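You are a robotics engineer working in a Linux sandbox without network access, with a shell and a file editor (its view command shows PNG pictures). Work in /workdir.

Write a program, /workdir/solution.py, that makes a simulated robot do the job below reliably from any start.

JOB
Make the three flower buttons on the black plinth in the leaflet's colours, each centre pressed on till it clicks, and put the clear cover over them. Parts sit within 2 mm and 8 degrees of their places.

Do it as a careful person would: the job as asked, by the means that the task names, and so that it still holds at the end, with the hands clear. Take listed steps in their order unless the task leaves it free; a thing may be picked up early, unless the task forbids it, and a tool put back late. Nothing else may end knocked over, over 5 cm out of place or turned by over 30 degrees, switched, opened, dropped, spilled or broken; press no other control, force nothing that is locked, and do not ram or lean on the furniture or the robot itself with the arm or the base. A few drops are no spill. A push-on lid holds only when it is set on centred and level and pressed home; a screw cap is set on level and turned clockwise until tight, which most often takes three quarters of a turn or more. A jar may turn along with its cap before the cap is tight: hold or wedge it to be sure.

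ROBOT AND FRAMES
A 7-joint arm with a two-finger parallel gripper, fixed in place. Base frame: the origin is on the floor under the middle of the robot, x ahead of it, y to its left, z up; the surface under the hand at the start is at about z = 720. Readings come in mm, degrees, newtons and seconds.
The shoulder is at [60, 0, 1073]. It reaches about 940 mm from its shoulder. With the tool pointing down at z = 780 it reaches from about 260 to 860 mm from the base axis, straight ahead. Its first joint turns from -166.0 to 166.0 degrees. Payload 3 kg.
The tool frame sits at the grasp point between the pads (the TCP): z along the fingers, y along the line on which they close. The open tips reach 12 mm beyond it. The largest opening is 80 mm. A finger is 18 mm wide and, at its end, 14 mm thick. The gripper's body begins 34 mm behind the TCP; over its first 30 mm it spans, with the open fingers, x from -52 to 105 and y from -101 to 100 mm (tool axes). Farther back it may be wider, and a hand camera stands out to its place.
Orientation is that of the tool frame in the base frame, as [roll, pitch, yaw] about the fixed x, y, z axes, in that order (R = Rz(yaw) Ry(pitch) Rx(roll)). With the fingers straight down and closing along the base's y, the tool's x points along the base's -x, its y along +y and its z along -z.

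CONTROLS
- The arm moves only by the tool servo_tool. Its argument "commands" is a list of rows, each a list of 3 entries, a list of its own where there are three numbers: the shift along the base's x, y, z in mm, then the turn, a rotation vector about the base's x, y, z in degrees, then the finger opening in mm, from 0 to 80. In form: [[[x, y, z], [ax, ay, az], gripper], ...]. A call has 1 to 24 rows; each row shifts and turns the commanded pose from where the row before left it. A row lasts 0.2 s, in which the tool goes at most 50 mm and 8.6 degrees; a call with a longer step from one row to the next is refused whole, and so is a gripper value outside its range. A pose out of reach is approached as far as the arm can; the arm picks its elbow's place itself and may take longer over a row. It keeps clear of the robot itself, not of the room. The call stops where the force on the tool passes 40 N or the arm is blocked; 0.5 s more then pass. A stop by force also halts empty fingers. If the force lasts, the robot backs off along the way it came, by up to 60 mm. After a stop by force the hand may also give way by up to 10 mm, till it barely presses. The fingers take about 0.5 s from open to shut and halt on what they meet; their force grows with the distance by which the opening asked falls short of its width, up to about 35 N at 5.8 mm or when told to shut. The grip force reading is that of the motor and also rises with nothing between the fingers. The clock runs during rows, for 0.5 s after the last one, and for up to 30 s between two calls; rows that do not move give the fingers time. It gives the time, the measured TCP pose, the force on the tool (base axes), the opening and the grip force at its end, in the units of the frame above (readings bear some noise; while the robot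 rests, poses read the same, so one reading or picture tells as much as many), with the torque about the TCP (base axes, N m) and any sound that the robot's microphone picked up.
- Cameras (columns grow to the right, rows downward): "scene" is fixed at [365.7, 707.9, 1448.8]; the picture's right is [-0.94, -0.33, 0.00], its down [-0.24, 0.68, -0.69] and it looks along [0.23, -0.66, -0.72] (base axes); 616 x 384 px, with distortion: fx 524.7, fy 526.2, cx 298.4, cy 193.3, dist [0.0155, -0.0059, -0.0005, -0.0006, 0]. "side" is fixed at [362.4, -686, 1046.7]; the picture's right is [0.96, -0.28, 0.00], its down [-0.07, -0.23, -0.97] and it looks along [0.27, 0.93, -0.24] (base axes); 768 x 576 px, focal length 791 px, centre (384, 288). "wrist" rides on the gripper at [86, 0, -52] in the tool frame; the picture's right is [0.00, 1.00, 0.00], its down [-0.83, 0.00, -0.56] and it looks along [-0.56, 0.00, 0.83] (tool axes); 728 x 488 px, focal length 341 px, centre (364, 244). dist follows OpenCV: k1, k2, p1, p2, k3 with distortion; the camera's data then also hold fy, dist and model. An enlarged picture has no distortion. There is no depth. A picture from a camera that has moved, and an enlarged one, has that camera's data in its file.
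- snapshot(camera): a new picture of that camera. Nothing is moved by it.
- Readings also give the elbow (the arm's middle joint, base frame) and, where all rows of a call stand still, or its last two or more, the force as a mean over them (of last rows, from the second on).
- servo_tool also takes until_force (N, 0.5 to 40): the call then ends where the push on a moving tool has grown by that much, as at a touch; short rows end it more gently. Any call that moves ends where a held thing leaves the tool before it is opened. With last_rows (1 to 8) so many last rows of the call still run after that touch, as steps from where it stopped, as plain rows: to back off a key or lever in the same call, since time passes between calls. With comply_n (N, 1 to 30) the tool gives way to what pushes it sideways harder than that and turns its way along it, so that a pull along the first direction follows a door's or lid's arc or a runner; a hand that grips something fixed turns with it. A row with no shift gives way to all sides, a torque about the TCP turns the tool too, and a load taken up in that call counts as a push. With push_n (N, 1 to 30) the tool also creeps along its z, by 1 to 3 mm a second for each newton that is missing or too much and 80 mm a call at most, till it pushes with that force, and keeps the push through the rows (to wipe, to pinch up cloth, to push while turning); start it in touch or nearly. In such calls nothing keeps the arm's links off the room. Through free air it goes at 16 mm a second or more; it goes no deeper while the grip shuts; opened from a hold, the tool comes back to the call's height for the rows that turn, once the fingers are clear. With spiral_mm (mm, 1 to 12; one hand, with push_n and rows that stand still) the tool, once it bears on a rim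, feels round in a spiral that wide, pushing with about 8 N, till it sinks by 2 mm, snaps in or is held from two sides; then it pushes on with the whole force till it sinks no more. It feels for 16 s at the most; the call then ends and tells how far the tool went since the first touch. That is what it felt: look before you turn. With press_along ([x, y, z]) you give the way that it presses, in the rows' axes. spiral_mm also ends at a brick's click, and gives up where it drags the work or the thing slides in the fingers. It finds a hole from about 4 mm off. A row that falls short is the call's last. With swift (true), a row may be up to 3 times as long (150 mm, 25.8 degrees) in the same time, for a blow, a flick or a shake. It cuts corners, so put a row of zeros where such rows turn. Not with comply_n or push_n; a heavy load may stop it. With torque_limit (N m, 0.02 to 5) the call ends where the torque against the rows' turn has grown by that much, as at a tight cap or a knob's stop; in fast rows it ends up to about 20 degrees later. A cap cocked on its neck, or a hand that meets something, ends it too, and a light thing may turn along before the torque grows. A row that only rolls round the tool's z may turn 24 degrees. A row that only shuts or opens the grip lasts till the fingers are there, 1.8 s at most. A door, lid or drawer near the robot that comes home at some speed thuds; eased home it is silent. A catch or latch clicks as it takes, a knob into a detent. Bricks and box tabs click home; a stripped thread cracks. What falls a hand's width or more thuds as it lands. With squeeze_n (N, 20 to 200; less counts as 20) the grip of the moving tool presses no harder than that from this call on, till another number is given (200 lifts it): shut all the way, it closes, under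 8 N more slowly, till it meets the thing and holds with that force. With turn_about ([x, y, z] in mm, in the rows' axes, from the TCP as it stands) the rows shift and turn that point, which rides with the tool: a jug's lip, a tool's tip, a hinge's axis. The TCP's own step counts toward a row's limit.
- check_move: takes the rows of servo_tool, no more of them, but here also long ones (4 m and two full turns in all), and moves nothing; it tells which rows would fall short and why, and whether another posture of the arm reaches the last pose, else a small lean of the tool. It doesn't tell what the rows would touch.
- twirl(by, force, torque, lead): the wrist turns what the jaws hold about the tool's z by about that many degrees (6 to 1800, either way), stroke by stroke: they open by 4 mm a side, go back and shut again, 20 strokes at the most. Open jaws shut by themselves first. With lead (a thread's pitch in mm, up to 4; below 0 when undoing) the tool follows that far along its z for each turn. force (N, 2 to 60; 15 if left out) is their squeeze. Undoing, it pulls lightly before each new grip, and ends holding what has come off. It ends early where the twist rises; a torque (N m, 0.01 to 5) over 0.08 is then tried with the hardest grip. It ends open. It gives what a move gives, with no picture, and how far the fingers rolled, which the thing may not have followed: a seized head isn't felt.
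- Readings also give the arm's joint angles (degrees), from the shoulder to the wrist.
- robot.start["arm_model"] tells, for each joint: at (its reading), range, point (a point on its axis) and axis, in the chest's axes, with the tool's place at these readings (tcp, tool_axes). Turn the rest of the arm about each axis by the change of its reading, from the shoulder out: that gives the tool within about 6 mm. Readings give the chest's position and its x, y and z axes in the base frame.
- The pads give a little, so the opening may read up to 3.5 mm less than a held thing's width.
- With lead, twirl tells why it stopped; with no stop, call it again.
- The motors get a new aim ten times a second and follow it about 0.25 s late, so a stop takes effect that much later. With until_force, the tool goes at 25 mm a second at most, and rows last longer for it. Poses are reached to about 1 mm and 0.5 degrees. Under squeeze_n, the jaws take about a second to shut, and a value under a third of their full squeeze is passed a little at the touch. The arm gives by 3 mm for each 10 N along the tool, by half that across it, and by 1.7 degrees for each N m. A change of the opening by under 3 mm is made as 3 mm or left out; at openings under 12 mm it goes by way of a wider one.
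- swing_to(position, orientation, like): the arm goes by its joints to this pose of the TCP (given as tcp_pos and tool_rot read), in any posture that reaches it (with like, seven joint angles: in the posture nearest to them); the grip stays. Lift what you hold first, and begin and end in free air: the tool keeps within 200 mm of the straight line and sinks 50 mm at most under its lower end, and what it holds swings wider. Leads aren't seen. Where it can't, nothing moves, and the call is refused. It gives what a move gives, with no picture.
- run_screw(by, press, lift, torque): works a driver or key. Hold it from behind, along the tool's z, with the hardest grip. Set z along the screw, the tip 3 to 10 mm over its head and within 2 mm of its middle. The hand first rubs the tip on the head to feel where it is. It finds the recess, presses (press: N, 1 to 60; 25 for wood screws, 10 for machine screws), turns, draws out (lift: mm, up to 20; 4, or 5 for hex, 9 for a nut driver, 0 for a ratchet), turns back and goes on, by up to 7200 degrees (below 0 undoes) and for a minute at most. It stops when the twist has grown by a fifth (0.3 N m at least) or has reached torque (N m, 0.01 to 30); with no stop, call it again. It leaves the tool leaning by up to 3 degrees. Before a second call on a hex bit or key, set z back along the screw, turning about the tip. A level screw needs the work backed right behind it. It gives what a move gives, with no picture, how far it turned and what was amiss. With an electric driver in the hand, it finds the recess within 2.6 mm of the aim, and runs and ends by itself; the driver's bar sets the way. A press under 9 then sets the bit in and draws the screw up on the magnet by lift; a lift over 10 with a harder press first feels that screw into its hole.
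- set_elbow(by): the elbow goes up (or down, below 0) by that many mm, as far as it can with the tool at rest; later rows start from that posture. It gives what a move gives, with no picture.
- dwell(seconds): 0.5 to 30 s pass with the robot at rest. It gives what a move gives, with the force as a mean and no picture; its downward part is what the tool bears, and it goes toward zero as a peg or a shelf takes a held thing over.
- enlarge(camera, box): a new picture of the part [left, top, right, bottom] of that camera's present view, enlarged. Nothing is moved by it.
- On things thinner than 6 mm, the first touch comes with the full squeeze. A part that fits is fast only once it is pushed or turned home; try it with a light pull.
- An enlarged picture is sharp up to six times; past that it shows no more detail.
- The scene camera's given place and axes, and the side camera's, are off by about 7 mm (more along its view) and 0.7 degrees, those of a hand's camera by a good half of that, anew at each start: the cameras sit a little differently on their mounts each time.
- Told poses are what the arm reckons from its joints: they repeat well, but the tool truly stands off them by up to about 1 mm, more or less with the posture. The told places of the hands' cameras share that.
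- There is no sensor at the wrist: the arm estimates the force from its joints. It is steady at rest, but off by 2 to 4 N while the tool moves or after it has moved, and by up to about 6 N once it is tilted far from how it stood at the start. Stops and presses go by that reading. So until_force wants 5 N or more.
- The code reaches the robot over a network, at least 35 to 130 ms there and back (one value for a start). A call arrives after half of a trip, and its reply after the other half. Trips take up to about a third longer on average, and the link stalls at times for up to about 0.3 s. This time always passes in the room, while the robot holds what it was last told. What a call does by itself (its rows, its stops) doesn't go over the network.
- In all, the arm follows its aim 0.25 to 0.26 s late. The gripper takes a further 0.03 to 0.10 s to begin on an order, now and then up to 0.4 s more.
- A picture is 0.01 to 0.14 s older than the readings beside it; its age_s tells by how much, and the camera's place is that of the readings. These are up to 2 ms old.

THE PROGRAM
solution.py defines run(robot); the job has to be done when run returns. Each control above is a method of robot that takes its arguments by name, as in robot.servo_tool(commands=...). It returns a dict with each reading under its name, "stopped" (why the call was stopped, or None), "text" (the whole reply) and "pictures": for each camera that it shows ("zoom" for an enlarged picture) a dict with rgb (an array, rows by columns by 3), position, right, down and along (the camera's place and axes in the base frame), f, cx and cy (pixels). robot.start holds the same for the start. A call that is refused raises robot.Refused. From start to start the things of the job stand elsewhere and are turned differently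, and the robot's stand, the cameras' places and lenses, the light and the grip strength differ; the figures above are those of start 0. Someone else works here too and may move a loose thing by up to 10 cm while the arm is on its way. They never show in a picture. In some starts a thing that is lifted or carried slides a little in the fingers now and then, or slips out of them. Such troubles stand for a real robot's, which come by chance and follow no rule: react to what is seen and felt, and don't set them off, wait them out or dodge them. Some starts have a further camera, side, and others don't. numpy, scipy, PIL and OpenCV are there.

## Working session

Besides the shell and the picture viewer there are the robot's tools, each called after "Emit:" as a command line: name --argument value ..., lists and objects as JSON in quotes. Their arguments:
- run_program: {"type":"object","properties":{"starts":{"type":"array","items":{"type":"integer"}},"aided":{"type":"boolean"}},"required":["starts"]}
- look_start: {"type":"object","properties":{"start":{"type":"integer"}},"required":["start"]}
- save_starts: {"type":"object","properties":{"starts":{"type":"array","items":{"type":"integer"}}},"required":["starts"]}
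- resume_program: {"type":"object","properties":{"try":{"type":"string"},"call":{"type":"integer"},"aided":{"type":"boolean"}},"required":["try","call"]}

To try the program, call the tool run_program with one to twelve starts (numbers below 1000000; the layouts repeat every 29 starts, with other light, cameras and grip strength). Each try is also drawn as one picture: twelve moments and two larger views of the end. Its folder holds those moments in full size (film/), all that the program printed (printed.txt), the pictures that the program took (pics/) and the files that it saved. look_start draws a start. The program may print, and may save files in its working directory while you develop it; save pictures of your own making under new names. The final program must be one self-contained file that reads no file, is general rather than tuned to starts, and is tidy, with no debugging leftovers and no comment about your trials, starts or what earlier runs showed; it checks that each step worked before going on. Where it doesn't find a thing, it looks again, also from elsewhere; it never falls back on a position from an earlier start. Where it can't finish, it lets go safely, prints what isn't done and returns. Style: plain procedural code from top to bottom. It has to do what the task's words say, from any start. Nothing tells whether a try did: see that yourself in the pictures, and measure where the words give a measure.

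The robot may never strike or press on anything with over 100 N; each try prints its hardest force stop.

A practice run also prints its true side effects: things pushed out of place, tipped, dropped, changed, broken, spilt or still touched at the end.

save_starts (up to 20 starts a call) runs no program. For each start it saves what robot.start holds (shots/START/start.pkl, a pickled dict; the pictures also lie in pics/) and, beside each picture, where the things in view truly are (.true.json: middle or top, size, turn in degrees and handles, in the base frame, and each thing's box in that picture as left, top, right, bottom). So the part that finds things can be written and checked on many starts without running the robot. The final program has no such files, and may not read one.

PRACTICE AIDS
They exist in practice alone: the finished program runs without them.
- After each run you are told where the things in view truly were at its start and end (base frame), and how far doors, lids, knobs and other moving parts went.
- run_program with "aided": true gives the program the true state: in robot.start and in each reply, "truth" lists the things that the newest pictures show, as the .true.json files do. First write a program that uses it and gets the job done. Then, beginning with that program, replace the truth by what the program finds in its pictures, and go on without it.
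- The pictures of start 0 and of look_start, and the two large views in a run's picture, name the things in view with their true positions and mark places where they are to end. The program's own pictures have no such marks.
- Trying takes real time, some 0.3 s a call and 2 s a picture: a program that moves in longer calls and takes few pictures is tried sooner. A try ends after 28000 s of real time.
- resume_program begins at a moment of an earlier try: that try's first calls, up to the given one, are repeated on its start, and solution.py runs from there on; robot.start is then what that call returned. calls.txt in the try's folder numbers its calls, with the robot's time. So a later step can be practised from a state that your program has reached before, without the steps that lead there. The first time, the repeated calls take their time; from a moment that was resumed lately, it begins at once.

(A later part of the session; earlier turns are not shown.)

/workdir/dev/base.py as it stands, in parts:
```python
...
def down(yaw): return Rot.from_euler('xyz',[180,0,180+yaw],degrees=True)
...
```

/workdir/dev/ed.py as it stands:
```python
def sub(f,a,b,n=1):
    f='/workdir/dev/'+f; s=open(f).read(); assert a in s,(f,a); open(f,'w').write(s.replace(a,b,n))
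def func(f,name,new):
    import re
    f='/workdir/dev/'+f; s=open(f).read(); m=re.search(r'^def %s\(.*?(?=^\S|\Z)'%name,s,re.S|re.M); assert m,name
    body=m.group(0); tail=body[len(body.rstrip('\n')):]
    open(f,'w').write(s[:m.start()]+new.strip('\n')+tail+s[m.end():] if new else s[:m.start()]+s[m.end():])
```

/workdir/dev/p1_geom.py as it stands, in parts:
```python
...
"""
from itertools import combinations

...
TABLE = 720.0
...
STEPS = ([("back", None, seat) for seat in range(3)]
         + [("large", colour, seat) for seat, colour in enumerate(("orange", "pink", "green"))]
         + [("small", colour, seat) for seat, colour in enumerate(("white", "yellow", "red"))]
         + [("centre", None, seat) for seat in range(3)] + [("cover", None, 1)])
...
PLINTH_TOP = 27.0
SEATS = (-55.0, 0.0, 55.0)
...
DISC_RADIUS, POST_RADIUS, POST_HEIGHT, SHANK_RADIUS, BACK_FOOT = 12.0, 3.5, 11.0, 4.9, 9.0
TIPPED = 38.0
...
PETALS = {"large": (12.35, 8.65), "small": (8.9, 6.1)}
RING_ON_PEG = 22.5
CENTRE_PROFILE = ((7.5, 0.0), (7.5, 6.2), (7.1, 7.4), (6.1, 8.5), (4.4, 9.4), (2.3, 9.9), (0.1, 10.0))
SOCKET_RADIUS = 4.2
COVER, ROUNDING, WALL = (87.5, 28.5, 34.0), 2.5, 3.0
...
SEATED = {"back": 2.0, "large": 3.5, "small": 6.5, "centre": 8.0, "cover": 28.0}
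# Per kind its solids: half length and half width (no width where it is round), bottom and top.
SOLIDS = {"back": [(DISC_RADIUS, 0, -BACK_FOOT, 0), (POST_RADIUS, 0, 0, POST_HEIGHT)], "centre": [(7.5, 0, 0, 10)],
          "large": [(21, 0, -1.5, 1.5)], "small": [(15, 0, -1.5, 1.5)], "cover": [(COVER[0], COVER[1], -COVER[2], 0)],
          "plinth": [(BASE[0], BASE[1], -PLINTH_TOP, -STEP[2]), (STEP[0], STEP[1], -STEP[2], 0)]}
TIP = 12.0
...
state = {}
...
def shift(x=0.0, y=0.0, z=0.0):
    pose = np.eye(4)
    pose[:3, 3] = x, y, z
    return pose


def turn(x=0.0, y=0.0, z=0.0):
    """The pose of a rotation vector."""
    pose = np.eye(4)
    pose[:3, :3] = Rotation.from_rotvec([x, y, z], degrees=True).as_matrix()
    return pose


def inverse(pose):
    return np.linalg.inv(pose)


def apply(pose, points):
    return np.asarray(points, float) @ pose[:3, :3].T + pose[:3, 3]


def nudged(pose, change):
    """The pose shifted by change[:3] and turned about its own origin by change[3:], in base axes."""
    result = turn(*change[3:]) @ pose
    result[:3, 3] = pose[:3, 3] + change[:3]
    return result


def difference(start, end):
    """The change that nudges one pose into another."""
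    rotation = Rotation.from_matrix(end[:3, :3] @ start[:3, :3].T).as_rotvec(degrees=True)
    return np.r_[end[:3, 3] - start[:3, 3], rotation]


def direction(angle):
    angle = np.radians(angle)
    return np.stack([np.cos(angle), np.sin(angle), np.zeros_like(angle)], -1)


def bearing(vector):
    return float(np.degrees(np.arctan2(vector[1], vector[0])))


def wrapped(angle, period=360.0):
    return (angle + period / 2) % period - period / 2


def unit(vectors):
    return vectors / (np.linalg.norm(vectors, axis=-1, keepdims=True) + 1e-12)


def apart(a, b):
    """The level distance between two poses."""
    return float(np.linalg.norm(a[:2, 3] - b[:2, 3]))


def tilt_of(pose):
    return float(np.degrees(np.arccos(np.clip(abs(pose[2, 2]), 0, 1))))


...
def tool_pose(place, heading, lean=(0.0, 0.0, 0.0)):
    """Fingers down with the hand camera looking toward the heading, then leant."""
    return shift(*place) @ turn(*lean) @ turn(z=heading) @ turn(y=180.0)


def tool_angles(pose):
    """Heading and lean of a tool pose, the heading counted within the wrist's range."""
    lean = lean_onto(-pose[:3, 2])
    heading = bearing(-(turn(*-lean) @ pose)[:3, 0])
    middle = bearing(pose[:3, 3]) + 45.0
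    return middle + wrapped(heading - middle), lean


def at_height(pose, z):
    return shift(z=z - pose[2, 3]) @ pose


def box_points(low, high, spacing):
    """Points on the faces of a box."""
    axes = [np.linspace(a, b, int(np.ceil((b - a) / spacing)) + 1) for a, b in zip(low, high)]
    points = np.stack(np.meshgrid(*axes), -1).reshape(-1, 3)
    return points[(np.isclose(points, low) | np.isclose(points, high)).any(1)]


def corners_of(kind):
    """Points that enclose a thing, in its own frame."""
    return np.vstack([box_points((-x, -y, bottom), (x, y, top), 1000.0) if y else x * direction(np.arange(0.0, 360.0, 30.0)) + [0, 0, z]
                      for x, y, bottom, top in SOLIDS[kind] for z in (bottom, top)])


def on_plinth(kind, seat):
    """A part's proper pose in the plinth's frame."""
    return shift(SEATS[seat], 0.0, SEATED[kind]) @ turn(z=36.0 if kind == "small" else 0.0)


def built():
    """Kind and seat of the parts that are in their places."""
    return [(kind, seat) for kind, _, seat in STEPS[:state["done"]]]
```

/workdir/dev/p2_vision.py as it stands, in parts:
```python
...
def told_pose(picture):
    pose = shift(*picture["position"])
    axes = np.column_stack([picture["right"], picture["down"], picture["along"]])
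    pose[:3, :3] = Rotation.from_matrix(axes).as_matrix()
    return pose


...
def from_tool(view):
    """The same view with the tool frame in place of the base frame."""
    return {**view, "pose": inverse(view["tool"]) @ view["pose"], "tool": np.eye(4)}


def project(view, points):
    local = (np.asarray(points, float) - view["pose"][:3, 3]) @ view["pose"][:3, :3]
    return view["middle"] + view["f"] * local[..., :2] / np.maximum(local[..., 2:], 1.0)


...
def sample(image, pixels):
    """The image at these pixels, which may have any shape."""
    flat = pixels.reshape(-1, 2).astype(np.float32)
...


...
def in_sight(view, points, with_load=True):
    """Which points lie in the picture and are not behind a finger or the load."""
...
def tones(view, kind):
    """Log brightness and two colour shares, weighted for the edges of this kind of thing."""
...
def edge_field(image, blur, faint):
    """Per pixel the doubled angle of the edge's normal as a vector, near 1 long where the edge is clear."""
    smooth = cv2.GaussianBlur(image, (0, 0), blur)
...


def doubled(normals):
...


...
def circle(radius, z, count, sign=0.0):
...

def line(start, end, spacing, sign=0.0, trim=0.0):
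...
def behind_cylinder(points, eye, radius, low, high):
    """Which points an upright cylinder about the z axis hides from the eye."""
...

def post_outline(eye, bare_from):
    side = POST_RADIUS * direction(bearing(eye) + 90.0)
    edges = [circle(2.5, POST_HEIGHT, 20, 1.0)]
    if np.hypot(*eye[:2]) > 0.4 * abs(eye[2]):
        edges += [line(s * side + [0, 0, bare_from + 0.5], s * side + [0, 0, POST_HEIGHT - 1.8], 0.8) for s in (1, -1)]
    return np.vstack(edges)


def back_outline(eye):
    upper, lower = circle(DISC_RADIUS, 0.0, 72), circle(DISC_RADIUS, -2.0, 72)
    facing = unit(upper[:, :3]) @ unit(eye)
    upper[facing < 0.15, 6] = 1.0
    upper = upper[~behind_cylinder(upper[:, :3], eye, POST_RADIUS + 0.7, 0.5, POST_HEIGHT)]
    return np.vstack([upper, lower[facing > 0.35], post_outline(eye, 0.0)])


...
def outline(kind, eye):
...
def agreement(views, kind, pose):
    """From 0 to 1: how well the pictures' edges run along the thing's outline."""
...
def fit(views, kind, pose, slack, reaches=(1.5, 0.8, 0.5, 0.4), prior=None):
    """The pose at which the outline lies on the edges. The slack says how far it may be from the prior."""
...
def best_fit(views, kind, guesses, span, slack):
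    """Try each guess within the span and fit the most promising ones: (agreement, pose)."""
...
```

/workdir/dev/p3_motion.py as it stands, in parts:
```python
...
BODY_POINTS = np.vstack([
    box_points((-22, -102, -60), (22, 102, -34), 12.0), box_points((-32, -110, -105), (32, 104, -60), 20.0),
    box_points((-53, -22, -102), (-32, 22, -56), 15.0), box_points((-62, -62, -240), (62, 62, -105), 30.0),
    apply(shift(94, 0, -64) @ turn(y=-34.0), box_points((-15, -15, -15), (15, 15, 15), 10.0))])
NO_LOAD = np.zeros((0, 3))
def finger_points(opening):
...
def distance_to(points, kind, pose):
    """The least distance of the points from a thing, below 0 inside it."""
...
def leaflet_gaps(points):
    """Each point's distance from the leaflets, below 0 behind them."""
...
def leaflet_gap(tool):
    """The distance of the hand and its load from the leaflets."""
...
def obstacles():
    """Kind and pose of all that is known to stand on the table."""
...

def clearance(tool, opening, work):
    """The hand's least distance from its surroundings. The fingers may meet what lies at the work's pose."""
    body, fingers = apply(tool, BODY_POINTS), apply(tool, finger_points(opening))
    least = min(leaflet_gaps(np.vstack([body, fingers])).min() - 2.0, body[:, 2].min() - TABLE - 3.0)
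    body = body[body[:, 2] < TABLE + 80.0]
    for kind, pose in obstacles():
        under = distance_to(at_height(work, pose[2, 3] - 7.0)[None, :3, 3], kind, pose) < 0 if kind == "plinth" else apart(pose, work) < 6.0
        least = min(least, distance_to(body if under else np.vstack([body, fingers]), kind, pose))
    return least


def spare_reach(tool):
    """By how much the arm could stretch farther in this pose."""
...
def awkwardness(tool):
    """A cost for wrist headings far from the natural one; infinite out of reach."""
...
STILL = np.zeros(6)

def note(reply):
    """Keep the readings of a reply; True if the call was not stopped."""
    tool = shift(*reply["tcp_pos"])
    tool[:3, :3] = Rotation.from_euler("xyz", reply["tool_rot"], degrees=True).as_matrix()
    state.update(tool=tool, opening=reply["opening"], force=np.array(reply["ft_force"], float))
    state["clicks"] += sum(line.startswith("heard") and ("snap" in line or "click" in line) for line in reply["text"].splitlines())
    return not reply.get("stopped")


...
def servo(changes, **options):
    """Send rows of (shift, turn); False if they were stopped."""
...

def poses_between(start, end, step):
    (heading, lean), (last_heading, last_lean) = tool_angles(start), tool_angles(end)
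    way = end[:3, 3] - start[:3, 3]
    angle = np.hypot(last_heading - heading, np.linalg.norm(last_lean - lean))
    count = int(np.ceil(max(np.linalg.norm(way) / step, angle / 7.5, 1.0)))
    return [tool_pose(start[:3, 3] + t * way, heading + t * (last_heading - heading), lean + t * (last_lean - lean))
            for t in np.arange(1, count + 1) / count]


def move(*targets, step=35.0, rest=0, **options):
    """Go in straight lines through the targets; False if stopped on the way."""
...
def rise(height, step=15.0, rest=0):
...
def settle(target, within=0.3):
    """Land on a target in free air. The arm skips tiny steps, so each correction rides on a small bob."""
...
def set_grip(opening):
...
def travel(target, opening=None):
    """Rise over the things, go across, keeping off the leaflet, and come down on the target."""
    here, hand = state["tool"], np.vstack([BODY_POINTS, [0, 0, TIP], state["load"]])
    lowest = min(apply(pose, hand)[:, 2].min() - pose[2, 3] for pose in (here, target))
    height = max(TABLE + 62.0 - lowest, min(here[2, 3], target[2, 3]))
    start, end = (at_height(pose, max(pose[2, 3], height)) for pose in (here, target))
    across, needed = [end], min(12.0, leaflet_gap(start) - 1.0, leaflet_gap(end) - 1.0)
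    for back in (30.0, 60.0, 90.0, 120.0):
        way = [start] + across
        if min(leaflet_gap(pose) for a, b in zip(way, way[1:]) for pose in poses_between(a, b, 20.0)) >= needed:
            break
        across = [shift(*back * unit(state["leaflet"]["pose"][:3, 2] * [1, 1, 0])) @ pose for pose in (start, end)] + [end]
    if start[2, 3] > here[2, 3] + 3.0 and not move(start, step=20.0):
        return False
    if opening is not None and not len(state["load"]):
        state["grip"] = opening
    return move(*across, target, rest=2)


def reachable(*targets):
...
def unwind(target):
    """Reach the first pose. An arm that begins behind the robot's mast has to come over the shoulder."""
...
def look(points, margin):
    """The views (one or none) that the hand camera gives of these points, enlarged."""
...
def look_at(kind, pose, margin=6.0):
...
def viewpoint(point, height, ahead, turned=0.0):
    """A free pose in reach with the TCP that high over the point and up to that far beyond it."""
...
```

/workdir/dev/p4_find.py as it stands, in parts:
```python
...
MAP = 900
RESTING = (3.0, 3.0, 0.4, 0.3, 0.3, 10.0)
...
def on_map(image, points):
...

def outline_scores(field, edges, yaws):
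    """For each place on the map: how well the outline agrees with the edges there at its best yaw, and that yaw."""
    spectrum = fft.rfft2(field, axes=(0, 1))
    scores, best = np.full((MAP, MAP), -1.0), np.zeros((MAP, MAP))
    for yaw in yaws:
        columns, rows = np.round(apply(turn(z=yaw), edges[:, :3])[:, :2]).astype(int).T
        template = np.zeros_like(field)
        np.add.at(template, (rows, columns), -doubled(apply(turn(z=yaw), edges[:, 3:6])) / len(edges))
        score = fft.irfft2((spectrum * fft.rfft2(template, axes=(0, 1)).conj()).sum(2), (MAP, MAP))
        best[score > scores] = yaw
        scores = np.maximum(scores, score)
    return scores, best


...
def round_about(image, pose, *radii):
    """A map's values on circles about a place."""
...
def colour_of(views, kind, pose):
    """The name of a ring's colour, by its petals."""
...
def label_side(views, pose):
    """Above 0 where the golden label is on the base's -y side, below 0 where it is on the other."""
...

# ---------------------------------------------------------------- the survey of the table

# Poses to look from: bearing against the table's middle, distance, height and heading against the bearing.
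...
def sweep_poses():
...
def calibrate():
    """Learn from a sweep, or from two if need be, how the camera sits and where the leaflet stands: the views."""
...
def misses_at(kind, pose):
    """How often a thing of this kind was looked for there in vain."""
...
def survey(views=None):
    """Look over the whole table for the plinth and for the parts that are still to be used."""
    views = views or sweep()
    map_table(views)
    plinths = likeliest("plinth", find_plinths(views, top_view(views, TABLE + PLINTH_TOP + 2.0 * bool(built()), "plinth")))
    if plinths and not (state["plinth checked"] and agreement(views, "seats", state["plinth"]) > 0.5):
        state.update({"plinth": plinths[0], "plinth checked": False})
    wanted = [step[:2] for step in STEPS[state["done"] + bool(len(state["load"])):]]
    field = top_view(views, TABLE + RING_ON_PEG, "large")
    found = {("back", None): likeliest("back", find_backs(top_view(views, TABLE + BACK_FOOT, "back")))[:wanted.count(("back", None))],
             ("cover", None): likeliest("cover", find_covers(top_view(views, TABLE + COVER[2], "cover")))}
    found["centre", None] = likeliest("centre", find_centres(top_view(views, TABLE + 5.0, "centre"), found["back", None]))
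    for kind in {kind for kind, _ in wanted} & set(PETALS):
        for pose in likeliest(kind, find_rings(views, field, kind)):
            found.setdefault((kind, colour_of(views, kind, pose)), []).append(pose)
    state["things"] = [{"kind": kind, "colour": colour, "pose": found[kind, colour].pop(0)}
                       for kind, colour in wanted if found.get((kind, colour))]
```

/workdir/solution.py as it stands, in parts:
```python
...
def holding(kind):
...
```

```bash
cd /workdir/dev; cp -r /workdir/dev /workdir/dev_old3 2>/dev/null; python3 - <<'E'
exec(open('ed.py').read())
# ---- geometry
sub('p1_geom.py','''CENTRE_PROFILE = ((7.5, 0.0), (7.5, 6.2), (7.1, 7.4), (6.1, 8.5), (4.4, 9.4), (2.3, 9.9), (0.1, 10.0))
SOCKET_RADIUS = 4.2''','''CENTRE_PROFILE = ((7.5, 0.0), (7.5, 6.0), (7.3, 7.24), (6.74, 8.35), (5.85, 9.24), (4.74, 9.8), (3.5, 10.0))
SOCKET_RADIUS = 4.2''')
sub('p1_geom.py','''"back": [(DISC_RADIUS, 0, -BACK_FOOT, 0), (POST_RADIUS, 0, 0, POST_HEIGHT)], "centre": [(7.5, 0, 0, 10)],
          "large"''','''"back": [(DISC_RADIUS, 0, -2, 0), (POST_RADIUS, 0, 0, POST_HEIGHT), (SHANK_RADIUS, 0, -BACK_FOOT, -2)],
          "centre": [(7.5, 0, 0, 10)], "large"''')
func('p1_geom.py','built','''
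def proper_pose(kind, seat):
    return state["plinth"] @ on_plinth(kind, seat)


def steps_left():
    return [step for step in STEPS if (step[0], step[2]) not in state["built"]]
''')
for f in ('p2_vision.py','p3_motion.py','p4_find.py'):
    s=open(f).read().replace('built()','state["built"]'); open(f,'w').write(s)
# ---- outlines
func('p2_vision.py','post_outline','''
def post_outline(eye, bare_from, radius=POST_RADIUS, height=POST_HEIGHT):
    side = radius * direction(bearing(eye) + 90.0)
    edges = [circle(radius - 1.0, height, 20, 1.0)]
    if np.hypot(*eye[:2]) > 0.4 * abs(eye[2]):
        edges += [line(s * side + [0, 0, bare_from + 0.5], s * side + [0, 0, height - 1.8], 0.8) for s in (1, -1)]
    return np.vstack(edges)
''')
func('p2_vision.py','back_outline','''
def disc_outline(eye, radius, height):
    """A back's disc from one side, with the stub of this size that stands on it."""
    upper, lower = circle(DISC_RADIUS, 0.0, 72), circle(DISC_RADIUS, -2.0, 72)
    facing = unit(upper[:, :3]) @ unit(eye)
    upper[facing < 0.15, 6] = 1.0
    upper = upper[~behind_cylinder(upper[:, :3], eye, radius + 0.7, 0.5, height)]
    return np.vstack([upper, lower[facing > 0.35], post_outline(eye, 0.0, radius, height)])


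def back_outline(eye):
    if eye[2] > -1.0:
        return disc_outline(eye, POST_RADIUS, POST_HEIGHT)
    return disc_outline((eye + [0, 0, 2.0]) * [1, -1, -1], SHANK_RADIUS, BACK_FOOT - 2.0) * [1, -1, -1, 1, -1, -1, 1] - [0, 0, 2, 0, 0, 0, 0]
''')
# ---- motion
sub('p3_motion.py','''    seated = [(kind, state["plinth"] @ on_plinth(kind, seat)) for kind, seat in state["built"]]''','''    seated = [(kind, proper_pose(kind, seat)) for kind, seat in state["built"]]''')
func('p3_motion.py','clearance','''
def clearance(tool, opening, work):
    """The hand's least distance from its surroundings. The fingers may meet what lies at the work's pose, and touch down."""
    body, fingers = apply(tool, BODY_POINTS), apply(tool, finger_points(opening))
    least = min(leaflet_gaps(np.vstack([body, fingers])).min() - 2.0, body[:, 2].min() - TABLE)
    body = body[body[:, 2] < TABLE + 80.0]
    for kind, pose in obstacles():
        free = kind != "plinth" and apart(pose, work) < 6.0
        least = min(least, distance_to(body if free else np.vstack([body, fingers + [0, 0, 6.0 * (kind == "plinth")]]), kind, pose))
    return least
''')
sub('p3_motion.py','''    apply(shift(94, 0, -64) @ turn(y=-34.0), box_points((-15, -15, -15), (15, 15, 15), 10.0))])''','''    apply(shift(90, 0, -62) @ turn(y=-34.0), box_points((-15, -15, -13), (13, 15, 13), 10.0))])''')
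sub('p3_motion.py','''    state["clicks"] += sum(''','''    if holding() and (reply["opening"] < state["width"] - 5.5 or "left the tool" in (reply.get("stopped") or "")):
        state.update(dropped=apply(tool, state["load"]).mean(0), load=NO_LOAD)
    state["clicks"] += sum(''')
sub('p3_motion.py','''def note(reply):
    """Keep the readings of a reply; True if the call was not stopped."""''','''def holding():
    return len(state["load"]) > 0


def note(reply):
    """Keep the readings of a reply, and where a load was lost; True if the call was not stopped."""''')
sub('p3_motion.py','if opening is not None and not len(state["load"]):','if opening is not None and not holding():')
# ---- finding
func('p4_find.py','outline_scores','''
def matched(spectrum, spots, ways):
    """For each shift of an outline (its spots and their directions): how well it agrees with a square field of edges."""
    size = len(spectrum)
    columns, rows = np.round(spots[:, :2]).astype(int).T % size
    template = np.zeros((size, size, 2), np.float32)
    np.add.at(template, (rows, columns), -doubled(ways) / len(spots))
    return fft.irfft2((spectrum * fft.rfft2(template, axes=(0, 1)).conj()).sum(2), (size, size))


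def outline_scores(field, edges, yaws):
    """For each place on the map: how well the outline agrees with the edges there at its best yaw, and that yaw."""
    spectrum = fft.rfft2(field, axes=(0, 1))
    scores, best = np.full((MAP, MAP), -1.0), np.zeros((MAP, MAP))
    for yaw in yaws:
        score = matched(spectrum, apply(turn(z=yaw), edges[:, :3]), apply(turn(z=yaw), edges[:, 3:6]))
        best[score > scores] = yaw
        scores = np.maximum(scores, score)
    return scores, best
''')
sub('p4_find.py','''    seated = [state["plinth"] @ on_plinth(*part) for part in state["built"]] if''','''    seated = [proper_pose(*part) for part in state["built"]] if''')
sub('p4_find.py','''STEPS[state["done"] + bool(len(state["load"])):]''','''steps_left()[holding():]''')
sub('p4_find.py','''    state["things"] = [{"kind": kind, "colour": colour, "pose": found[kind, colour].pop(0)}''','''    state["things"] = [{"kind": kind, "colour": colour, "pose": found[kind, colour].pop(0), "fallen": False}''')
sub('p4_find.py','''# ---------------------------------------------------------------- the survey of the table
''','''def ways_to_lie(kind):
    """The orientations that a fallen part is tried in."""
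    if kind == "cover":
        leans = [turn(x=angle) for angle in range(-30, 31, 10)] + [turn(y=angle) for angle in (-16, -8, 8, 16)]
        return [turn(z=yaw) @ lean for yaw in range(0, 180, 3) for lean in leans]
    tilts = {"back": (0, 20, TIPPED, 60, 85, 108, 130, 155, 180), "centre": (0, 30, 60, 90, 120, 150, 180)}.get(kind, (0, 18, 33, 48))
    return [turn(*tilt * direction(way)) @ turn(z=spin) for tilt in tilts for way in range(0, 360, 24 if tilt % 180 else 360)
            for spin in (range(0, 72, 9) if kind in PETALS else [0])]


def scan(views, kind, place, span, heights):
    """The poses, the best first, in which the part's outline meets edges in all the views, within the span of a place."""
    cell = (span + abs(corners_of(kind)).max() + 4.0) / 128
    steps = (np.arange(256) - 128) * cell
    plane = np.stack(np.meshgrid(steps, steps, [0.0]), -1)[:, :, 0] + place
    steps = steps[abs(steps) <= span]
    volume = np.stack(np.meshgrid(steps + place[0], steps + place[1], heights), -1)

    def flattened(view, points):
        eye = view["pose"][:3, 3]
        return (eye + (points - eye) * (place[2] - eye[2]) / (points[..., 2:] - eye[2]) - place)[..., :2] / cell

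    fields = [edge_field(sample(tones(view, kind), project(view, plane)), 1.2, 0.012) * in_sight(view, plane)[..., None] for view in views]
    spectra = [fft.rfft2(field, axes=(0, 1)) for field in fields]
    spots = [np.float32(flattened(view, volume) + 128) for view in views]
    ways, scores, best = ways_to_lie(kind), np.full(volume.shape[:3], -1.0, np.float32), np.zeros(volume.shape[:3], int)
    for number, way in enumerate(ways):
        pose, score = shift(*place) @ way, 0.0
        for view, spectrum, spot in zip(views, spectra, spots):
            edges = outline(kind, apply(inverse(pose), view["pose"][:3, 3]))
            here, on = (flattened(view, apply(pose, edges[:, :3] + by * edges[:, 3:6])) for by in (0.0, 0.1))
            score = score + sample(matched(spectrum, here, unit(on - here)), spot)
        best[score > scores] = number
        scores = np.maximum(scores, score)
    top = scores.max(2)
    rows, columns = np.nonzero(top == cv2.dilate(top, np.ones((11, 11), np.uint8)))
    found = [(row, column, np.argmax(scores[row, column])) for row, column in zip(rows, columns)]
    return [shift(*volume[index]) @ ways[best[index]] for index in sorted(found, key=lambda index: -scores[index])]


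# ---------------------------------------------------------------- the survey of the table
''')
E
cat > p5_job.py <<'E'
# ---------------------------------------------------------------- looking closely

LEAST_AGREEMENT = {"back": 0.55, "large": 0.5, "small": 0.5, "centre": 0.3, "cover": 0.45, "seats": 0.33}
OTHER_SIDES = (0.0, 60.0, -50.0, 120.0)
FALLEN = (4.0, 4.0, 4.0, 12.0, 12.0, 12.0)


def guesses_for(kind, pose):
    """The ways in which a thing at about this pose may rest."""
    place = shift(*pose[:3, 3])
    if kind in PETALS:
        return [place @ turn(z=yaw) for yaw in range(0, 72, 6)]
    if kind == "back":
        return [place] + [place @ turn(z=way) @ turn(y=TIPPED) for way in range(0, 360, 20)]
    return [place, place @ shift(z=10.0) @ turn(x=180.0)] if kind == "centre" else [pose @ turn(z=yaw) for yaw in range(-3, 4)]


def slack_for(thing):
    return FALLEN if thing["fallen"] else (3.0, 3.0, 1.0, 8.0, 8.0, 8.0) if tilt_of(thing["pose"]) > 10.0 else RESTING


def looks_right(views, thing, pose):
    """Whether each view shows the thing's outline at about this pose, and a ring's colour."""
    kind = thing["kind"]
    scores = [best_fit([view], kind, [pose], 1.0, (1.0, 1.0, 0.1, 1.0, 1.0, 1.0))[0] for view in views]
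    return min(scores, default=0.0) > LEAST_AGREEMENT[kind] and (kind not in PETALS or colour_of(views, kind, pose) == thing["colour"])


def inspect(thing):
    """Look at the thing from above and fit it there: the views, or none if it is not in its place."""
    kind, pose = thing["kind"], thing["pose"]
    turned = OTHER_SIDES[misses_at(kind, pose) % len(OTHER_SIDES)]
    travel(viewpoint(pose[:3, 3], 130.0 if kind == "cover" else 85.0, 50.0, turned), 80.0)
    views = look_at(kind, pose, 16.0)
    pose = best_fit(views, kind, guesses_for(kind, pose), 12.0 if kind == "centre" else 7.0, RESTING)[1]
    pose = fit(views, kind, pose, slack_for({**thing, "pose": pose}), (0.8, 0.5, 0.4))
    if not looks_right(views, thing, pose):
        return []
    thing["pose"] = pose
    return views


def views_round(place, size, height, ahead):
    """Views of a square about the place, from three sides."""
    views = []
    for turned in (-60.0, 40.0, 140.0):
        travel(viewpoint(place, height, ahead, turned), 80.0)
        views += look(box_points(place - [size, size, 12.0], place + [size, size, 12.0], 1000.0), 0.0)
    return views


def search(thing):
    """Look round the thing's last place for it, however it may lie: close views of it, or none."""
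    kind, place = thing["kind"], np.r_[thing["pose"][:2, 3], TABLE + 22.0]
    size, seated = abs(corners_of(kind)).max(), [proper_pose(*part) for part in state["built"] if part[0] == thing["kind"]]
    views = views_round(place, 90.0 + size, 170.0 + size, -25.0)
    poses = scan(views, kind, place, 90.0, TABLE + np.arange(0.0, 50.0, 3.0) + 30.0 * (kind == "cover"))
    poses = [pose for pose in poses if all(np.linalg.norm(pose[:3, 3] - part[:3, 3]) > 7.0 for part in seated)]
    poses = [pose for pose in poses[:40] if kind not in PETALS or colour_of(views, kind, pose) == thing["colour"]]
    poses = [fit(views, kind, pose, FALLEN, (2.0, 1.5, 1.0, 0.7)) for pose in poses[:10]]
    for pose in sorted(poses, key=lambda pose: -agreement(views, kind, pose))[:3]:
        views = views_round(pose[:3, 3], size + 12.0, 65.0 + size, 20.0)
        guesses = [pose] + scan(views, kind, pose[:3, 3], 10.0, pose[2, 3] + np.arange(-10.0, 10.1, 1.0))[:2]
        pose = max((fit(views, kind, guess, FALLEN, (1.5, 1.0, 0.7, 0.5)) for guess in guesses), key=lambda pose: agreement(views, kind, pose))
        if looks_right(views, thing, pose):
            thing.update(pose=pose, fallen=True)
            return views
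    return []


def locate(kind, colour):
    """Find a loose part of this kind, surveying the table anew where need be: the thing and close views of it."""
    corners = [state["middle"] + [x, y, 0] for x in (-90, 90) for y in (-90, 90)]
    rim = [state["middle"] + 260.0 * direction(angle) for angle in range(0, 360, 40)]
    for attempt in range(4):
        thing = next((thing for thing in state["things"] if (thing["kind"], thing["colour"]) == (kind, colour)), None)
        if thing:
            views = [] if thing["fallen"] else inspect(thing)
            views = views or (search(thing) if thing["fallen"] or attempt else [])
            if views:
                return thing, views
            state["misses"].append((kind, thing["pose"]))
        survey()
    for place in corners + [place for place in rim if 330.0 < np.hypot(*place[:2]) < 930.0]:
        thing = {"kind": kind, "colour": colour, "pose": shift(*place), "fallen": True}
        views = search(thing)
        if views:
            state["things"].insert(0, thing)
            return thing, views
    return None, []


def check_plinth():
    """Make sure of the plinth's place and, by its label and the parts on it, of which way round it stands."""
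    for _ in range(5):
        if state["plinth checked"]:
            return True
        pose, views = state["plinth"], []
        for side in (-1, 1):
            spot = apply(pose, [0, side * 105.0, 0])
            travel(viewpoint(spot, 100.0, 86.0, bearing(-side * pose[:3, 1]) - bearing(spot)), 80.0)
            views += look_at("plinth", pose, 10.0)
        pose = best_fit(views, "plinth", guesses_for("plinth", pose) + guesses_for("plinth", pose @ turn(z=180.0)), 6.0, RESTING)[1]
        sureness = label_side(views, pose) + agreement(views, "seats", pose) - agreement(views, "seats", pose @ turn(z=180.0))
        pose = pose @ turn(z=180.0 * (sureness < 0))
        if abs(sureness) > 0.04 and min((agreement([view], "seats", pose) for view in views), default=0.0) > LEAST_AGREEMENT["seats"]:
            state.update({"plinth": pose, "plinth checked": True})
        else:
            state["misses"].append(("plinth", state["plinth"]))
            survey()
    return state["plinth checked"]


def see_plinth():
    """Look at the plinth, which is easily pushed, from where the hand is: its pose, or None after a new survey if it is gone."""
    views = look_at("plinth", state["plinth"], 4.0)
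    guesses = [state["plinth"] @ turn(z=yaw) for yaw in (-3.0, -1.5, 0.0, 1.5, 3.0)]
    pose = best_fit(views, "plinth", guesses, 5.0, (2.0, 2.0, 0.4, 0.1, 0.1, 1.0))[1]
    if agreement(views, "seats", pose) < LEAST_AGREEMENT["seats"]:
        state["plinth checked"] = False
        survey()
        return None
    state["plinth"] = nudged(state["plinth"], difference(state["plinth"], pose) * [1, 1, 0, 0, 0, 1])
    return pose


# ---------------------------------------------------------------- picking up

# Per kind: the width between the pads, how much wider they come in, and the fingertips' level in the part's frame.
GRIPS = {"back": (7.0, 8.0, 1.3), "large": (39.7, 10.0, -3.5), "small": (28.3, 10.0, -2.6),
         "centre": (15.0, 7.0, 1.0), "cover": (57.0, 13.0, -10.0)}
HOVER = 32.0


def lowest_tip(tool, width):
    return apply(tool, [(x, y * width / 2, TIP) for x in (-9.0, 9.0) for y in (-1, 1)])[:, 2].min()


def pitched(heading, pitch, place=(0.0, 0.0, 0.0)):
    """A tool pose that leans about the line on which the fingers close; above 0 the hand camera goes up."""
    return tool_pose(place, heading, pitch * direction(heading + 90.0))


def grasp_pose(thing, heading, pitch, aside):
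    """The tool with its pads about the part's axis and its lowest fingertip at the proper level; the angles are in the part's frame."""
    kind = thing["kind"]
    width, _, level = GRIPS[kind]
    # With a leaning tool, the low centre is only reached by the pads' lower corner.
    aside += {"cover": 12.0, "centre": np.sign(pitch) * np.clip(0.14 * (abs(pitch) - 12.0), 0.0, 3.0)}.get(kind, 0.0)
    local = pitched(heading, pitch) @ shift(aside, 0, -8.0)
    if kind in PETALS:
        offset, radius = PETALS[kind]
        level -= 3.0 * np.sin(np.radians(abs(pitch)))
        local = local @ shift(y=np.sign(np.cos(np.radians(5 * bearing(local[:3, 1])))) * (offset + radius - width / 2))
    return thing["pose"] @ shift(z=level - lowest_tip(local, width)) @ local


def clutter_cost(tool, opening, thing):
    """A cost for low parts of the hand over anything but bare table."""
    cost = 0.0
    for points, weight in ((BODY_POINTS, 8.0), (finger_points(opening), 12.0 * (thing["fallen"] or thing["kind"] in ("back", "centre")))):
        points = apply(tool, points)
        low = np.clip((TABLE + 36.0 - points[:, 2]) / 15.0, 0.0, 1.0) * (np.hypot(*(points - thing["pose"][:3, 3])[:, :2].T) > 18.0)
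        over = low * on_map(state["clutter"], points)
        cost += weight * (0.5 * over.max() + over.sum() / (low.sum() + 1.0))
    return cost


def best_option(options, opening):
    """Of options (cost, tool pose, thing, plan) the plan that, all told, suits the hand best; None if it reaches none."""
    ranked = []
    for cost, tool, thing, plan in options:
        heading = tool_angles(tool)[0]
        blocked = sum(apart(tool, other) < 25.0 and abs(wrapped(heading - tool_angles(other)[0], 180.0)) < 20.0 for other in state["blocked"])
        ranked.append((cost + awkwardness(tool) + 8.0 * blocked, tool, thing, plan))
    least, best = np.inf, None
    for cost, tool, thing, plan in sorted(ranked, key=lambda option: option[0]):
        if cost < least and leaflet_gap(tool) > 5.0:
            gap = clearance(tool, opening, thing["pose"])
            cost += 2.0 * max(5.0 - gap, 0.0) + 30.0 * (gap < 0.5) + clutter_cost(tool, opening, thing)
            if cost < least and (tilt_of(tool) < 32.0 or reachable(*poses_between(state["tool"], tool, 150.0, 40.0))):
                least, best = cost, plan
    return best


def plan_grasp(thing):
    """The best heading, pitch and shift aside to take the thing with, or None."""
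    kind, options = thing["kind"], []
    headings = (0.0, 180.0) if kind == "cover" else np.arange(18.0, 360.0, 36.0) if kind in PETALS else np.arange(0.0, 360.0, 7.5)
    pitches = (0.0,) if kind == "cover" else np.arange(-35.0, 36.0, 5.0)
    for plan in product(headings, pitches, (0.0, -4.0, 4.0) if thing["fallen"] and kind not in PETALS else (0.0,)):
        tool = grasp_pose(thing, *plan)
        options.append((abs(plan[1]) / 3.0 + abs(plan[2]) + 15.0 * abs(tool[2, 1]), tool, thing, plan))
    return best_option(options, sum(GRIPS[kind][:2]))


def draw_nearer(thing):
    """Slide the cover toward the robot with the fingertips on its top, till the hand has room to take it."""
    pose = thing["pose"]
    inward = -np.sign(pose[:3, 1] @ pose[:3, 3]) * unit(pose[:3, 1] * [1, 1, 0])
    distance = 8.0 + next((d for d in range(5, 80, 5) if plan_grasp({**thing, "pose": shift(*d * inward) @ pose})), 80.0)
    options = []
    for heading, sign in ((bearing(-inward), -1.0), (bearing(inward), 1.0)):
        for pitch in np.arange(0.0, 26.0, 5.0):
            tool = pitched(heading, sign * pitch)
            tool = shift(*pose[:3, 3] - [0, 0, lowest_tip(tool, 80.0)] - apply(tool, [0, 0, TIP]) * [1, 1, 0]) @ tool
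            options.append((awkwardness(tool) + pitch / 5.0 + 2.0 * max(10.0 - clearance(tool, 80.0, pose), 0.0), tool))
    cost, tool = min(options, key=lambda option: option[0])
    if np.isfinite(cost) and travel(shift(z=HOVER) @ tool, 80.0):
        if agreement(look_at("cover", pose), "cover", pose) > 0.15 and move(shift(z=5.0) @ tool, step=10.0) and lower(shift(z=-5.0) @ tool, 1.0) > 1.0:
            move(shift(*distance * inward) @ state["tool"], step=3.0, push_n=8.0, press_along=[0.0, 0.0, -1.0])
            thing["pose"] = shift(*distance * inward) @ pose
        rise(HOVER)


def let_go():
    state["load"] = NO_LOAD
    set_grip(state["width"] + 7.0)


def grasp(thing, views, aim, width):
    """Shut the fingers on the thing, in the tool pose that aim gives for it: its pose in the tool frame, or None."""
    kind = thing["kind"]
    if not travel(shift(z=HOVER) @ aim(thing), width + GRIPS[kind][1]):
        state["blocked"].append(aim(thing))
        return None
    close_views = look_at(kind, thing["pose"])
    score, pose = best_fit(close_views, kind, [thing["pose"]], 2.0, np.minimum(slack_for(thing), 1.0))
    if score < 0.6 * LEAST_AGREEMENT[kind]:
        return None
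    thing["pose"] = fit(views[-2:] + close_views, kind, pose, slack_for(thing), (0.8, 0.5, 0.4), thing["pose"])
    tool, state["width"] = aim(thing), width
    settle(shift(z=HOVER) @ tool, 0.5)
    # A ring that lies flat is taken with the fingertips on what it lies on.
    if lower(tool, 5.0) > (-GRIPS[kind][2] - 0.3 if kind in PETALS else 1.5):
        state["blocked"].append(tool)
        rise(HOVER)
        return None
    set_grip(0.0)
    if not width - 4.0 < state["opening"] < width + 3.5:
        thing["fallen"] = True
        let_go()
        rise(HOVER)
        return None
    held = inverse(tool) @ thing["pose"]
    held[0:3:2, 3] = (inverse(state["tool"]) @ thing["pose"])[0:3:2, 3]
    state["load"] = apply(held, corners_of(kind))
    state["things"] = [other for other in state["things"] if other is not thing]
    return held


def pick(thing, views, floor=-np.inf):
    """Take hold of the part as it is to be set, with the fingertips over a floor: its pose in the tool frame, or None."""
    plan, width = plan_grasp(thing), GRIPS[thing["kind"]][0]

    def aim(thing):
        tool = grasp_pose(thing, *plan)
        return shift(z=max(floor - lowest_tip(tool, width), 0.0)) @ tool

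    if plan is None and thing["kind"] == "cover":
        draw_nearer(thing)
    return plan and grasp(thing, views, aim, width)


def leave(thing, pose):
    """Open the hand and go up, and remember that the part lies somehow near this pose, or near where it was lost."""
    thing.update(pose=pose if holding() else shift(*state["dropped"]), fallen=True)
    state["things"].insert(0, thing)
    let_go()
    rise(HOVER, 10.0)


def set_down(thing, held, pose):
    """Put the held part down in this pose."""
    tool = pose @ inverse(held)
    if holding() and travel(shift(z=20.0) @ tool):
        lower(tool)
    leave(thing, pose)


# ---------------------------------------------------------------- turning a fallen part over

# Per kind: the width across its rim, and the rim's level in its frame.
RIMS = {"back": (2 * DISC_RADIUS, -1.0), "centre": (15.0, 3.0)}
PITCHES = np.array([-33.0, -22.0, -11.0, 0.0, 14.0, 28.0, 42.0, 53.0])


def rim_grasp_pose(thing, heading, pitch):
    """The tool with its pads across the part's rim and the fingertips just over what it lies on."""
    width, level = RIMS[thing["kind"]]
    tool = pitched(heading, pitch, apply(thing["pose"], [0, 0, level])) @ shift(pitch / 12.0, 0, -5.0)
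    floor = apply(thing["pose"], corners_of(thing["kind"]))[:, 2].min()
    return shift(z=max(floor + 1.5 - lowest_tip(tool, width), 0.0)) @ tool


def turn_over(thing, views):
    """Take a part that lies the wrong way up, and put it on bare table turned as far toward upright as the hand can lean."""
    kind, axis, options = thing["kind"], thing["pose"][:3, 2], []
    for plan in product(bearing(axis) + np.arange(0.0, 360.0, 20.0 if abs(axis[2]) > 0.96 else 180.0), PITCHES):
        tool = rim_grasp_pose(thing, *plan)
        slants = [np.degrees(np.arccos((pitched(plan[0], pitch) @ inverse(tool))[2, :3] @ axis)) for pitch in PITCHES]
        options.append((max(min(slants), 20.0) / 4.0, tool, thing, (plan, PITCHES[np.argmin(slants)])))
    plan, pitch = best_option(options, RIMS[kind][0] + GRIPS[kind][1]) or (None, None)
    held = plan and grasp(thing, views, lambda thing: rim_grasp_pose(thing, *plan), RIMS[kind][0])
    if held is None:
        return
    rise(12.0, 4.0)
    options, hand = [], np.vstack([BODY_POINTS, finger_points(RIMS[kind][0]), state["load"]])
    for x, y in product(np.arange(-150.0, 151.0, 50.0), repeat=2):
        spot = state["middle"] + [x, y, 0]
        room = min(distance_to(spot[None] + [0, 0, 10.0], *obstacle) for obstacle in obstacles())
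        crowding = max(70.0 - room, 0.0) / 5.0 + 30.0 * round_about(state["clutter"], shift(*spot), 0.0, 20.0, 40.0).mean()
        for heading in range(0, 360, 30):
            tool = pitched(heading, pitch, spot)
            tool = shift(z=TABLE + 1.0 - apply(tool, hand)[:, 2].min()) @ tool
            cost = crowding + apart(tool, state["tool"]) / 100.0 + max(60.0 - spare_reach(tool), 0.0) / 10.0
            options.append((cost, tool, {**thing, "pose": tool @ held}, tool @ held))
    pose = best_option(options, RIMS[kind][0] + 7.0)
    set_down(thing, held, thing["pose"] if pose is None else pose)


# ---------------------------------------------------------------- setting the parts

# Per kind: how far over its seat it first meets its guide, and the height over the plinth that the fingertips keep there.
ENTRY = {"back": 7.0, "large": 11.0, "small": 8.0, "centre": 5.0, "cover": 6.0}
FLOOR = {"back": 2.7, "large": 0.7, "small": 5.7, "centre": 8.7, "cover": 0.0}
IN_HAND = {"back": (1.5, 0.5, 1.5, 1.0, 6.0, 1.0), "large": (2.0, 0.5, 2.0, 2.0, 5.0, 2.0), "small": (2.0, 0.5, 2.0, 2.0, 5.0, 2.0),
           "centre": (1.0, 0.3, 0.5, 0.3, 0.5, 0.3), "cover": (2.0, 0.3, 1.0, 0.2, 2.0, 0.2)}


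def plan_seat(kind, held, seat):
    """Of the turns in which the part is rightly seated, the one that suits the hand best."""
    costs = {}
    for yaw in range(0, 360, {"large": 72, "small": 72, "cover": 180}.get(kind, 10)):
        goal = proper_pose(kind, seat) @ turn(z=yaw)
        tool = goal @ inverse(held)
        costs[yaw] = awkwardness(tool) + 2.0 * max(6.0 - clearance(tool, GRIPS[kind][0] + 7.0, goal), 0.0)
    return min(costs, key=costs.get)


def see_held(kind, held):
    """Look at the part in the fingers, where it may have slid or swung: its pose in the tool frame, or None if unseen."""
    views = [from_tool(view) for view in look_at(kind, state["tool"] @ held, 10.0)]
    pitch = bearing(-held[2::-2, 2]) * (kind == "back")
    guesses = [nudged(held, [0, 0, sunk, 0, angle, 0]) for sunk in ((0.0,) if kind == "centre" else (0.0, 3.0, 6.0))
               for angle in {0.0, -pitch / 2, -pitch}]
    score, pose = best_fit(views, "bare centre" if kind == "centre" else kind, guesses, (6.0, 0.6), IN_HAND[kind])
    return pose if score > 0.33 else None


def see_seat(kind, seat):
    """Look at the plinth and at the seat's post: the part's proper pose, or None if the plinth is gone."""
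    plinth = see_plinth()
    if plinth is None:
        return None
    goal = plinth @ on_plinth(kind, seat)
    if kind not in ("back", "cover"):
        post = plinth @ on_plinth("back", seat)
        score, post = best_fit(look(apply(post, [[0, 0, 8.0]]), 12.0), "post", [post], 2.0, (0.5, 0.5, 0.05, 0.1, 0.1, 0.1))
        if score > 0.45:
            goal[:2, 3] = post[:2, 3]
    return goal


def press_home(clicks):
    """Push the centre down till it has clicked and bears firmly: whether it clicked since the given count."""
    for _ in range(10):
        if state["force"][2] > (9.0 if state["clicks"] > clicks else 26.0) or not servo([np.array([0, 0, -1.5, 0, 0, 0])]):
            break
    return state["clicks"] > clicks


def insert(kind, goal, held, feeling):
    """Lower the part onto its seat, feeling round for it if told to: whether it went on."""
    tool = goal @ inverse(held)
    above = shift(z=ENTRY[kind] + 3.0) @ tool
    bottom = tool[2, 3] + max(goal[2, 3] - SEATED[kind] + FLOOR[kind] - lowest_tip(tool, GRIPS[kind][0]), 0.0)
    near = 3.5 if kind in ("back", "centre") else 2.5
    if not move(above, step=10.0):
        return False
    settle(above, 0.25)
    short = lower(at_height(tool, bottom)) if holding() else np.inf
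    if short > near and holding():
        short = lower(at_height(state["tool"], bottom), 1.0, 12.0)
    if short > max(near, ENTRY[kind] - 3.0) and feeling and holding():
        servo([STILL] * 3, push_n=8.0, spiral_mm=3.0, press_along=[0.0, 0.0, -1.0])
        short = state["tool"][2, 3] - bottom
    return short < near and holding()


def turned_from(goal, pose):
    """By how much a ring is turned against its proper pose."""
    return wrapped(bearing(pose[:3, 0]) - bearing(goal[:3, 0]), 72.0)


def sits_right(kind, goal):
    """Look at the part that was set down: whether it lies in its place."""
    turns = range(-36, 36, 6) if kind in PETALS else [0]
    score, pose = best_fit(look_at(kind, goal, 8.0), kind, [goal @ turn(z=yaw) for yaw in turns], 5.0, (1.0, 1.0, 0.3, 3.0, 3.0, 5.0))
    return score > LEAST_AGREEMENT[kind] and apart(goal, pose) < 4.0 and tilt_of(pose) < 6.0 and (kind not in PETALS or abs(turned_from(goal, pose)) < 5.0)


def place(thing, grasped, seat):
    """Lift the part, carry it to its seat and set it there: whether it sits right."""
    kind, held, clicks, tries, unseen = thing["kind"], grasped, state["clicks"], 0, 0
    rise(12.0, 4.0)
    for _ in range(8):
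        if tries > 4 or unseen > 1 or not holding() or not check_plinth():
            break
        spin = turn(z=plan_seat(kind, held, seat))
        hover = shift(z=ENTRY[kind] + (30.0 if kind == "cover" else 20.0)) @ proper_pose(kind, seat) @ spin
        goal = see_seat(kind, seat) if holding() and travel(hover @ inverse(held)) else None
        seen = None if goal is None else see_held(kind, grasped)
        if seen is None:
            unseen += goal is not None
            continue
        held, state["load"] = seen, apply(seen, corners_of(kind))
        home = insert(kind, goal @ spin, held, tries > 1)
        if kind == "centre":
            home = (home or state["clicks"] > clicks) and press_home(clicks)
        if home:
            let_go()
            rise(HOVER, 10.0, 2)
            if kind == "centre" or sits_right(kind, goal):
                return True
            state["things"].insert(0, {**thing, "pose": goal, "fallen": True})
            return False
        tries += 1
        rise(ENTRY[kind] + 10.0, 4.0)
    set_down(thing, held, thing["pose"])
    return False


def on_seat(thing, seat):
    """Whether the part lies on its guide, down at its seat."""
    goal, pose = proper_pose(thing["kind"], seat), thing["pose"]
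    along = abs(pose[:3, 0] @ goal[:3, 0]) if thing["kind"] == "cover" else 1.0
    return apart(goal, pose) < 5.0 and abs(pose[2, 3] - goal[2, 3]) < 3.5 and pose[2, 2] > 0.99 and along > 0.995


def finish_on_seat(thing, views, seat):
    """Turn a ring on its post the right way, or press a centre home where it sits: whether the part now sits right."""
    kind = thing["kind"]
    goal = proper_pose(kind, seat)
    if kind != "centre" and (kind not in PETALS or abs(turned_from(goal, thing["pose"])) < 4.0):
        state["things"] = [other for other in state["things"] if other is not thing]
        return True
    held = pick(thing, views, state["plinth"][2, 3] + FLOOR[kind])
    if held is None:
        return False
    pose = state["tool"] @ held
    if kind in PETALS:
        move(pose @ turn(z=-turned_from(goal, pose)) @ inverse(held))
    elif press_home(state["clicks"]):
        let_go()
        rise(HOVER, 10.0)
        return True
    leave(thing, pose)
    return False


# ---------------------------------------------------------------- the job

def begin(robot):
    """Take stock of the robot, learn how its hand camera sits and survey the table."""
    wrist, scene = (robot.start["pictures"][camera] for camera in ("wrist", "scene"))
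    state.clear()
    state.update({"robot": robot, "clicks": 0, "grip": 80.0, "load": NO_LOAD, "mount": np.eye(4), "leaflet": None, "sweeps": 0,
                  "built": [], "things": [], "misses": [], "blocked": [], "plinth checked": False})
    note(robot.start)
    state["camera"] = inverse(state["tool"]) @ told_pose(wrist)
    state["lens"] = {"f": wrist["f"], "middle": np.array([wrist["cx"], wrist["cy"]]), "size": wrist["rgb"].shape[1::-1]}
    along = np.array(scene["along"])
    state["middle"] = scene["position"] + along * (TABLE - scene["position"][2]) / along[2]
    state.update({"corner": np.round(state["middle"][:2]) - MAP // 2, "plinth": shift(*state["middle"] + [0, 0, PLINTH_TOP])})
    unwind(sweep_poses()[0])
    survey(calibrate())


def add_part(kind, colour, seat):
    """Do one step of the leaflet: whether it is done."""
    for _ in range(12):
        thing, views = locate(kind, colour) if check_plinth() else (None, [])
        if thing is None:
            return False
        if on_seat(thing, seat):
            if finish_on_seat(thing, views, seat):
                return True
        elif kind in RIMS and thing["pose"][2, 2] < 0.5:
            turn_over(thing, views)
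        else:
            held = pick(thing, views)
            if held is not None and place(thing, held, seat):
                return True
    return False


def flower_right(seat):
    """Look whether the seat's rings still lie as they should. The step of one that does not is to be done again."""
    travel(viewpoint(proper_pose("back", seat)[:3, 3], 85.0, 50.0), 80.0)
    plinth = see_plinth()
    for kind, colour, _ in [step for step in STEPS if step[0] in PETALS and step[2] == seat and plinth is not None]:
        if not sits_right(kind, plinth @ on_plinth(kind, seat)):
            state["built"].remove((kind, seat))
            state["things"].insert(0, {"kind": kind, "colour": colour, "pose": proper_pose(kind, seat), "fallen": True})
            return False
    return plinth is not None


def run(robot):
    begin(robot)
    for _ in range(len(STEPS) + 8):
        if not steps_left() or not check_plinth():
            break
        kind, colour, seat = steps_left()[0]
        if all(flower_right(other) for other in {"centre": [seat], "cover": range(len(SEATS))}.get(kind, [])):
            if not add_part(kind, colour, seat):
                break
            state["built"].append((kind, seat))
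    travel(viewpoint(520.0 * direction(bearing(state["tool"][:3, 3])), TABLE + 220.0, 0.0), 80.0)
    for kind, colour, seat in steps_left():
        print("Not done:", "the cover" if kind == "cover" else f"button {seat + 1}: {kind}" + (f" {colour} ring" if colour else ""))
E
python3 - <<'E'
exec(open('/workdir/dev/ed.py').read())
sub('p1_geom.py','import combinations','import combinations, product')
sub('p3_motion.py','def poses_between(start, end, step):','def poses_between(start, end, step, turn_step=7.5):')
sub('p3_motion.py','angle / 7.5, 1.0','angle / turn_step, 1.0')
E
grep -h -B1 'out of reach' ../runs/028*/log.txt | cut -c1-120 | head -8; grep -h 'left the tool' ../runs/028_start30/log.txt | cut -c100-260
```

```text
[835 976s] SURVEY plinth [588.45 104.36 747.87] yaw 120.3 tilt 0.6 True [('c', 743, -306), ('c', 774, 115)]
[836 990s]    servo 10  g80 [759.6, -289.4, 830.5] [-179.8, -0.1, 162.3] F [-0.6, 1.9, 2.1] o 80.0 !! out of reach, appr
--
[278 434s] SURVEY plinth [723.54 123.87 746.93] yaw 89.5 tilt 0.9 True [('sw', 809, -208), ('sy', 631, 312), ('sr', 705,
[279 449s]    servo 12  g80 [795.2, -240.0, 837.8] [-179.9, 0.2, 121.7] F [-1.8, 1.3, 0.0] o 79.9 !! out of reach, appro
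--
[714 804s] PLACE centre None 0 True in plinth [  -1.05 -173.03  -25.  ] yaw -89.8 tilt 0.7
[715 807s]    servo 14  g80 [805.4, -215.7, 804.0] [-179.9, -0.1, 165.0] F [-1.5, -0.4, 2.4] o 80.1 !! out of reach, app
topped in row 1: the held thing left the tool; the commanded pose is now the measured one
```

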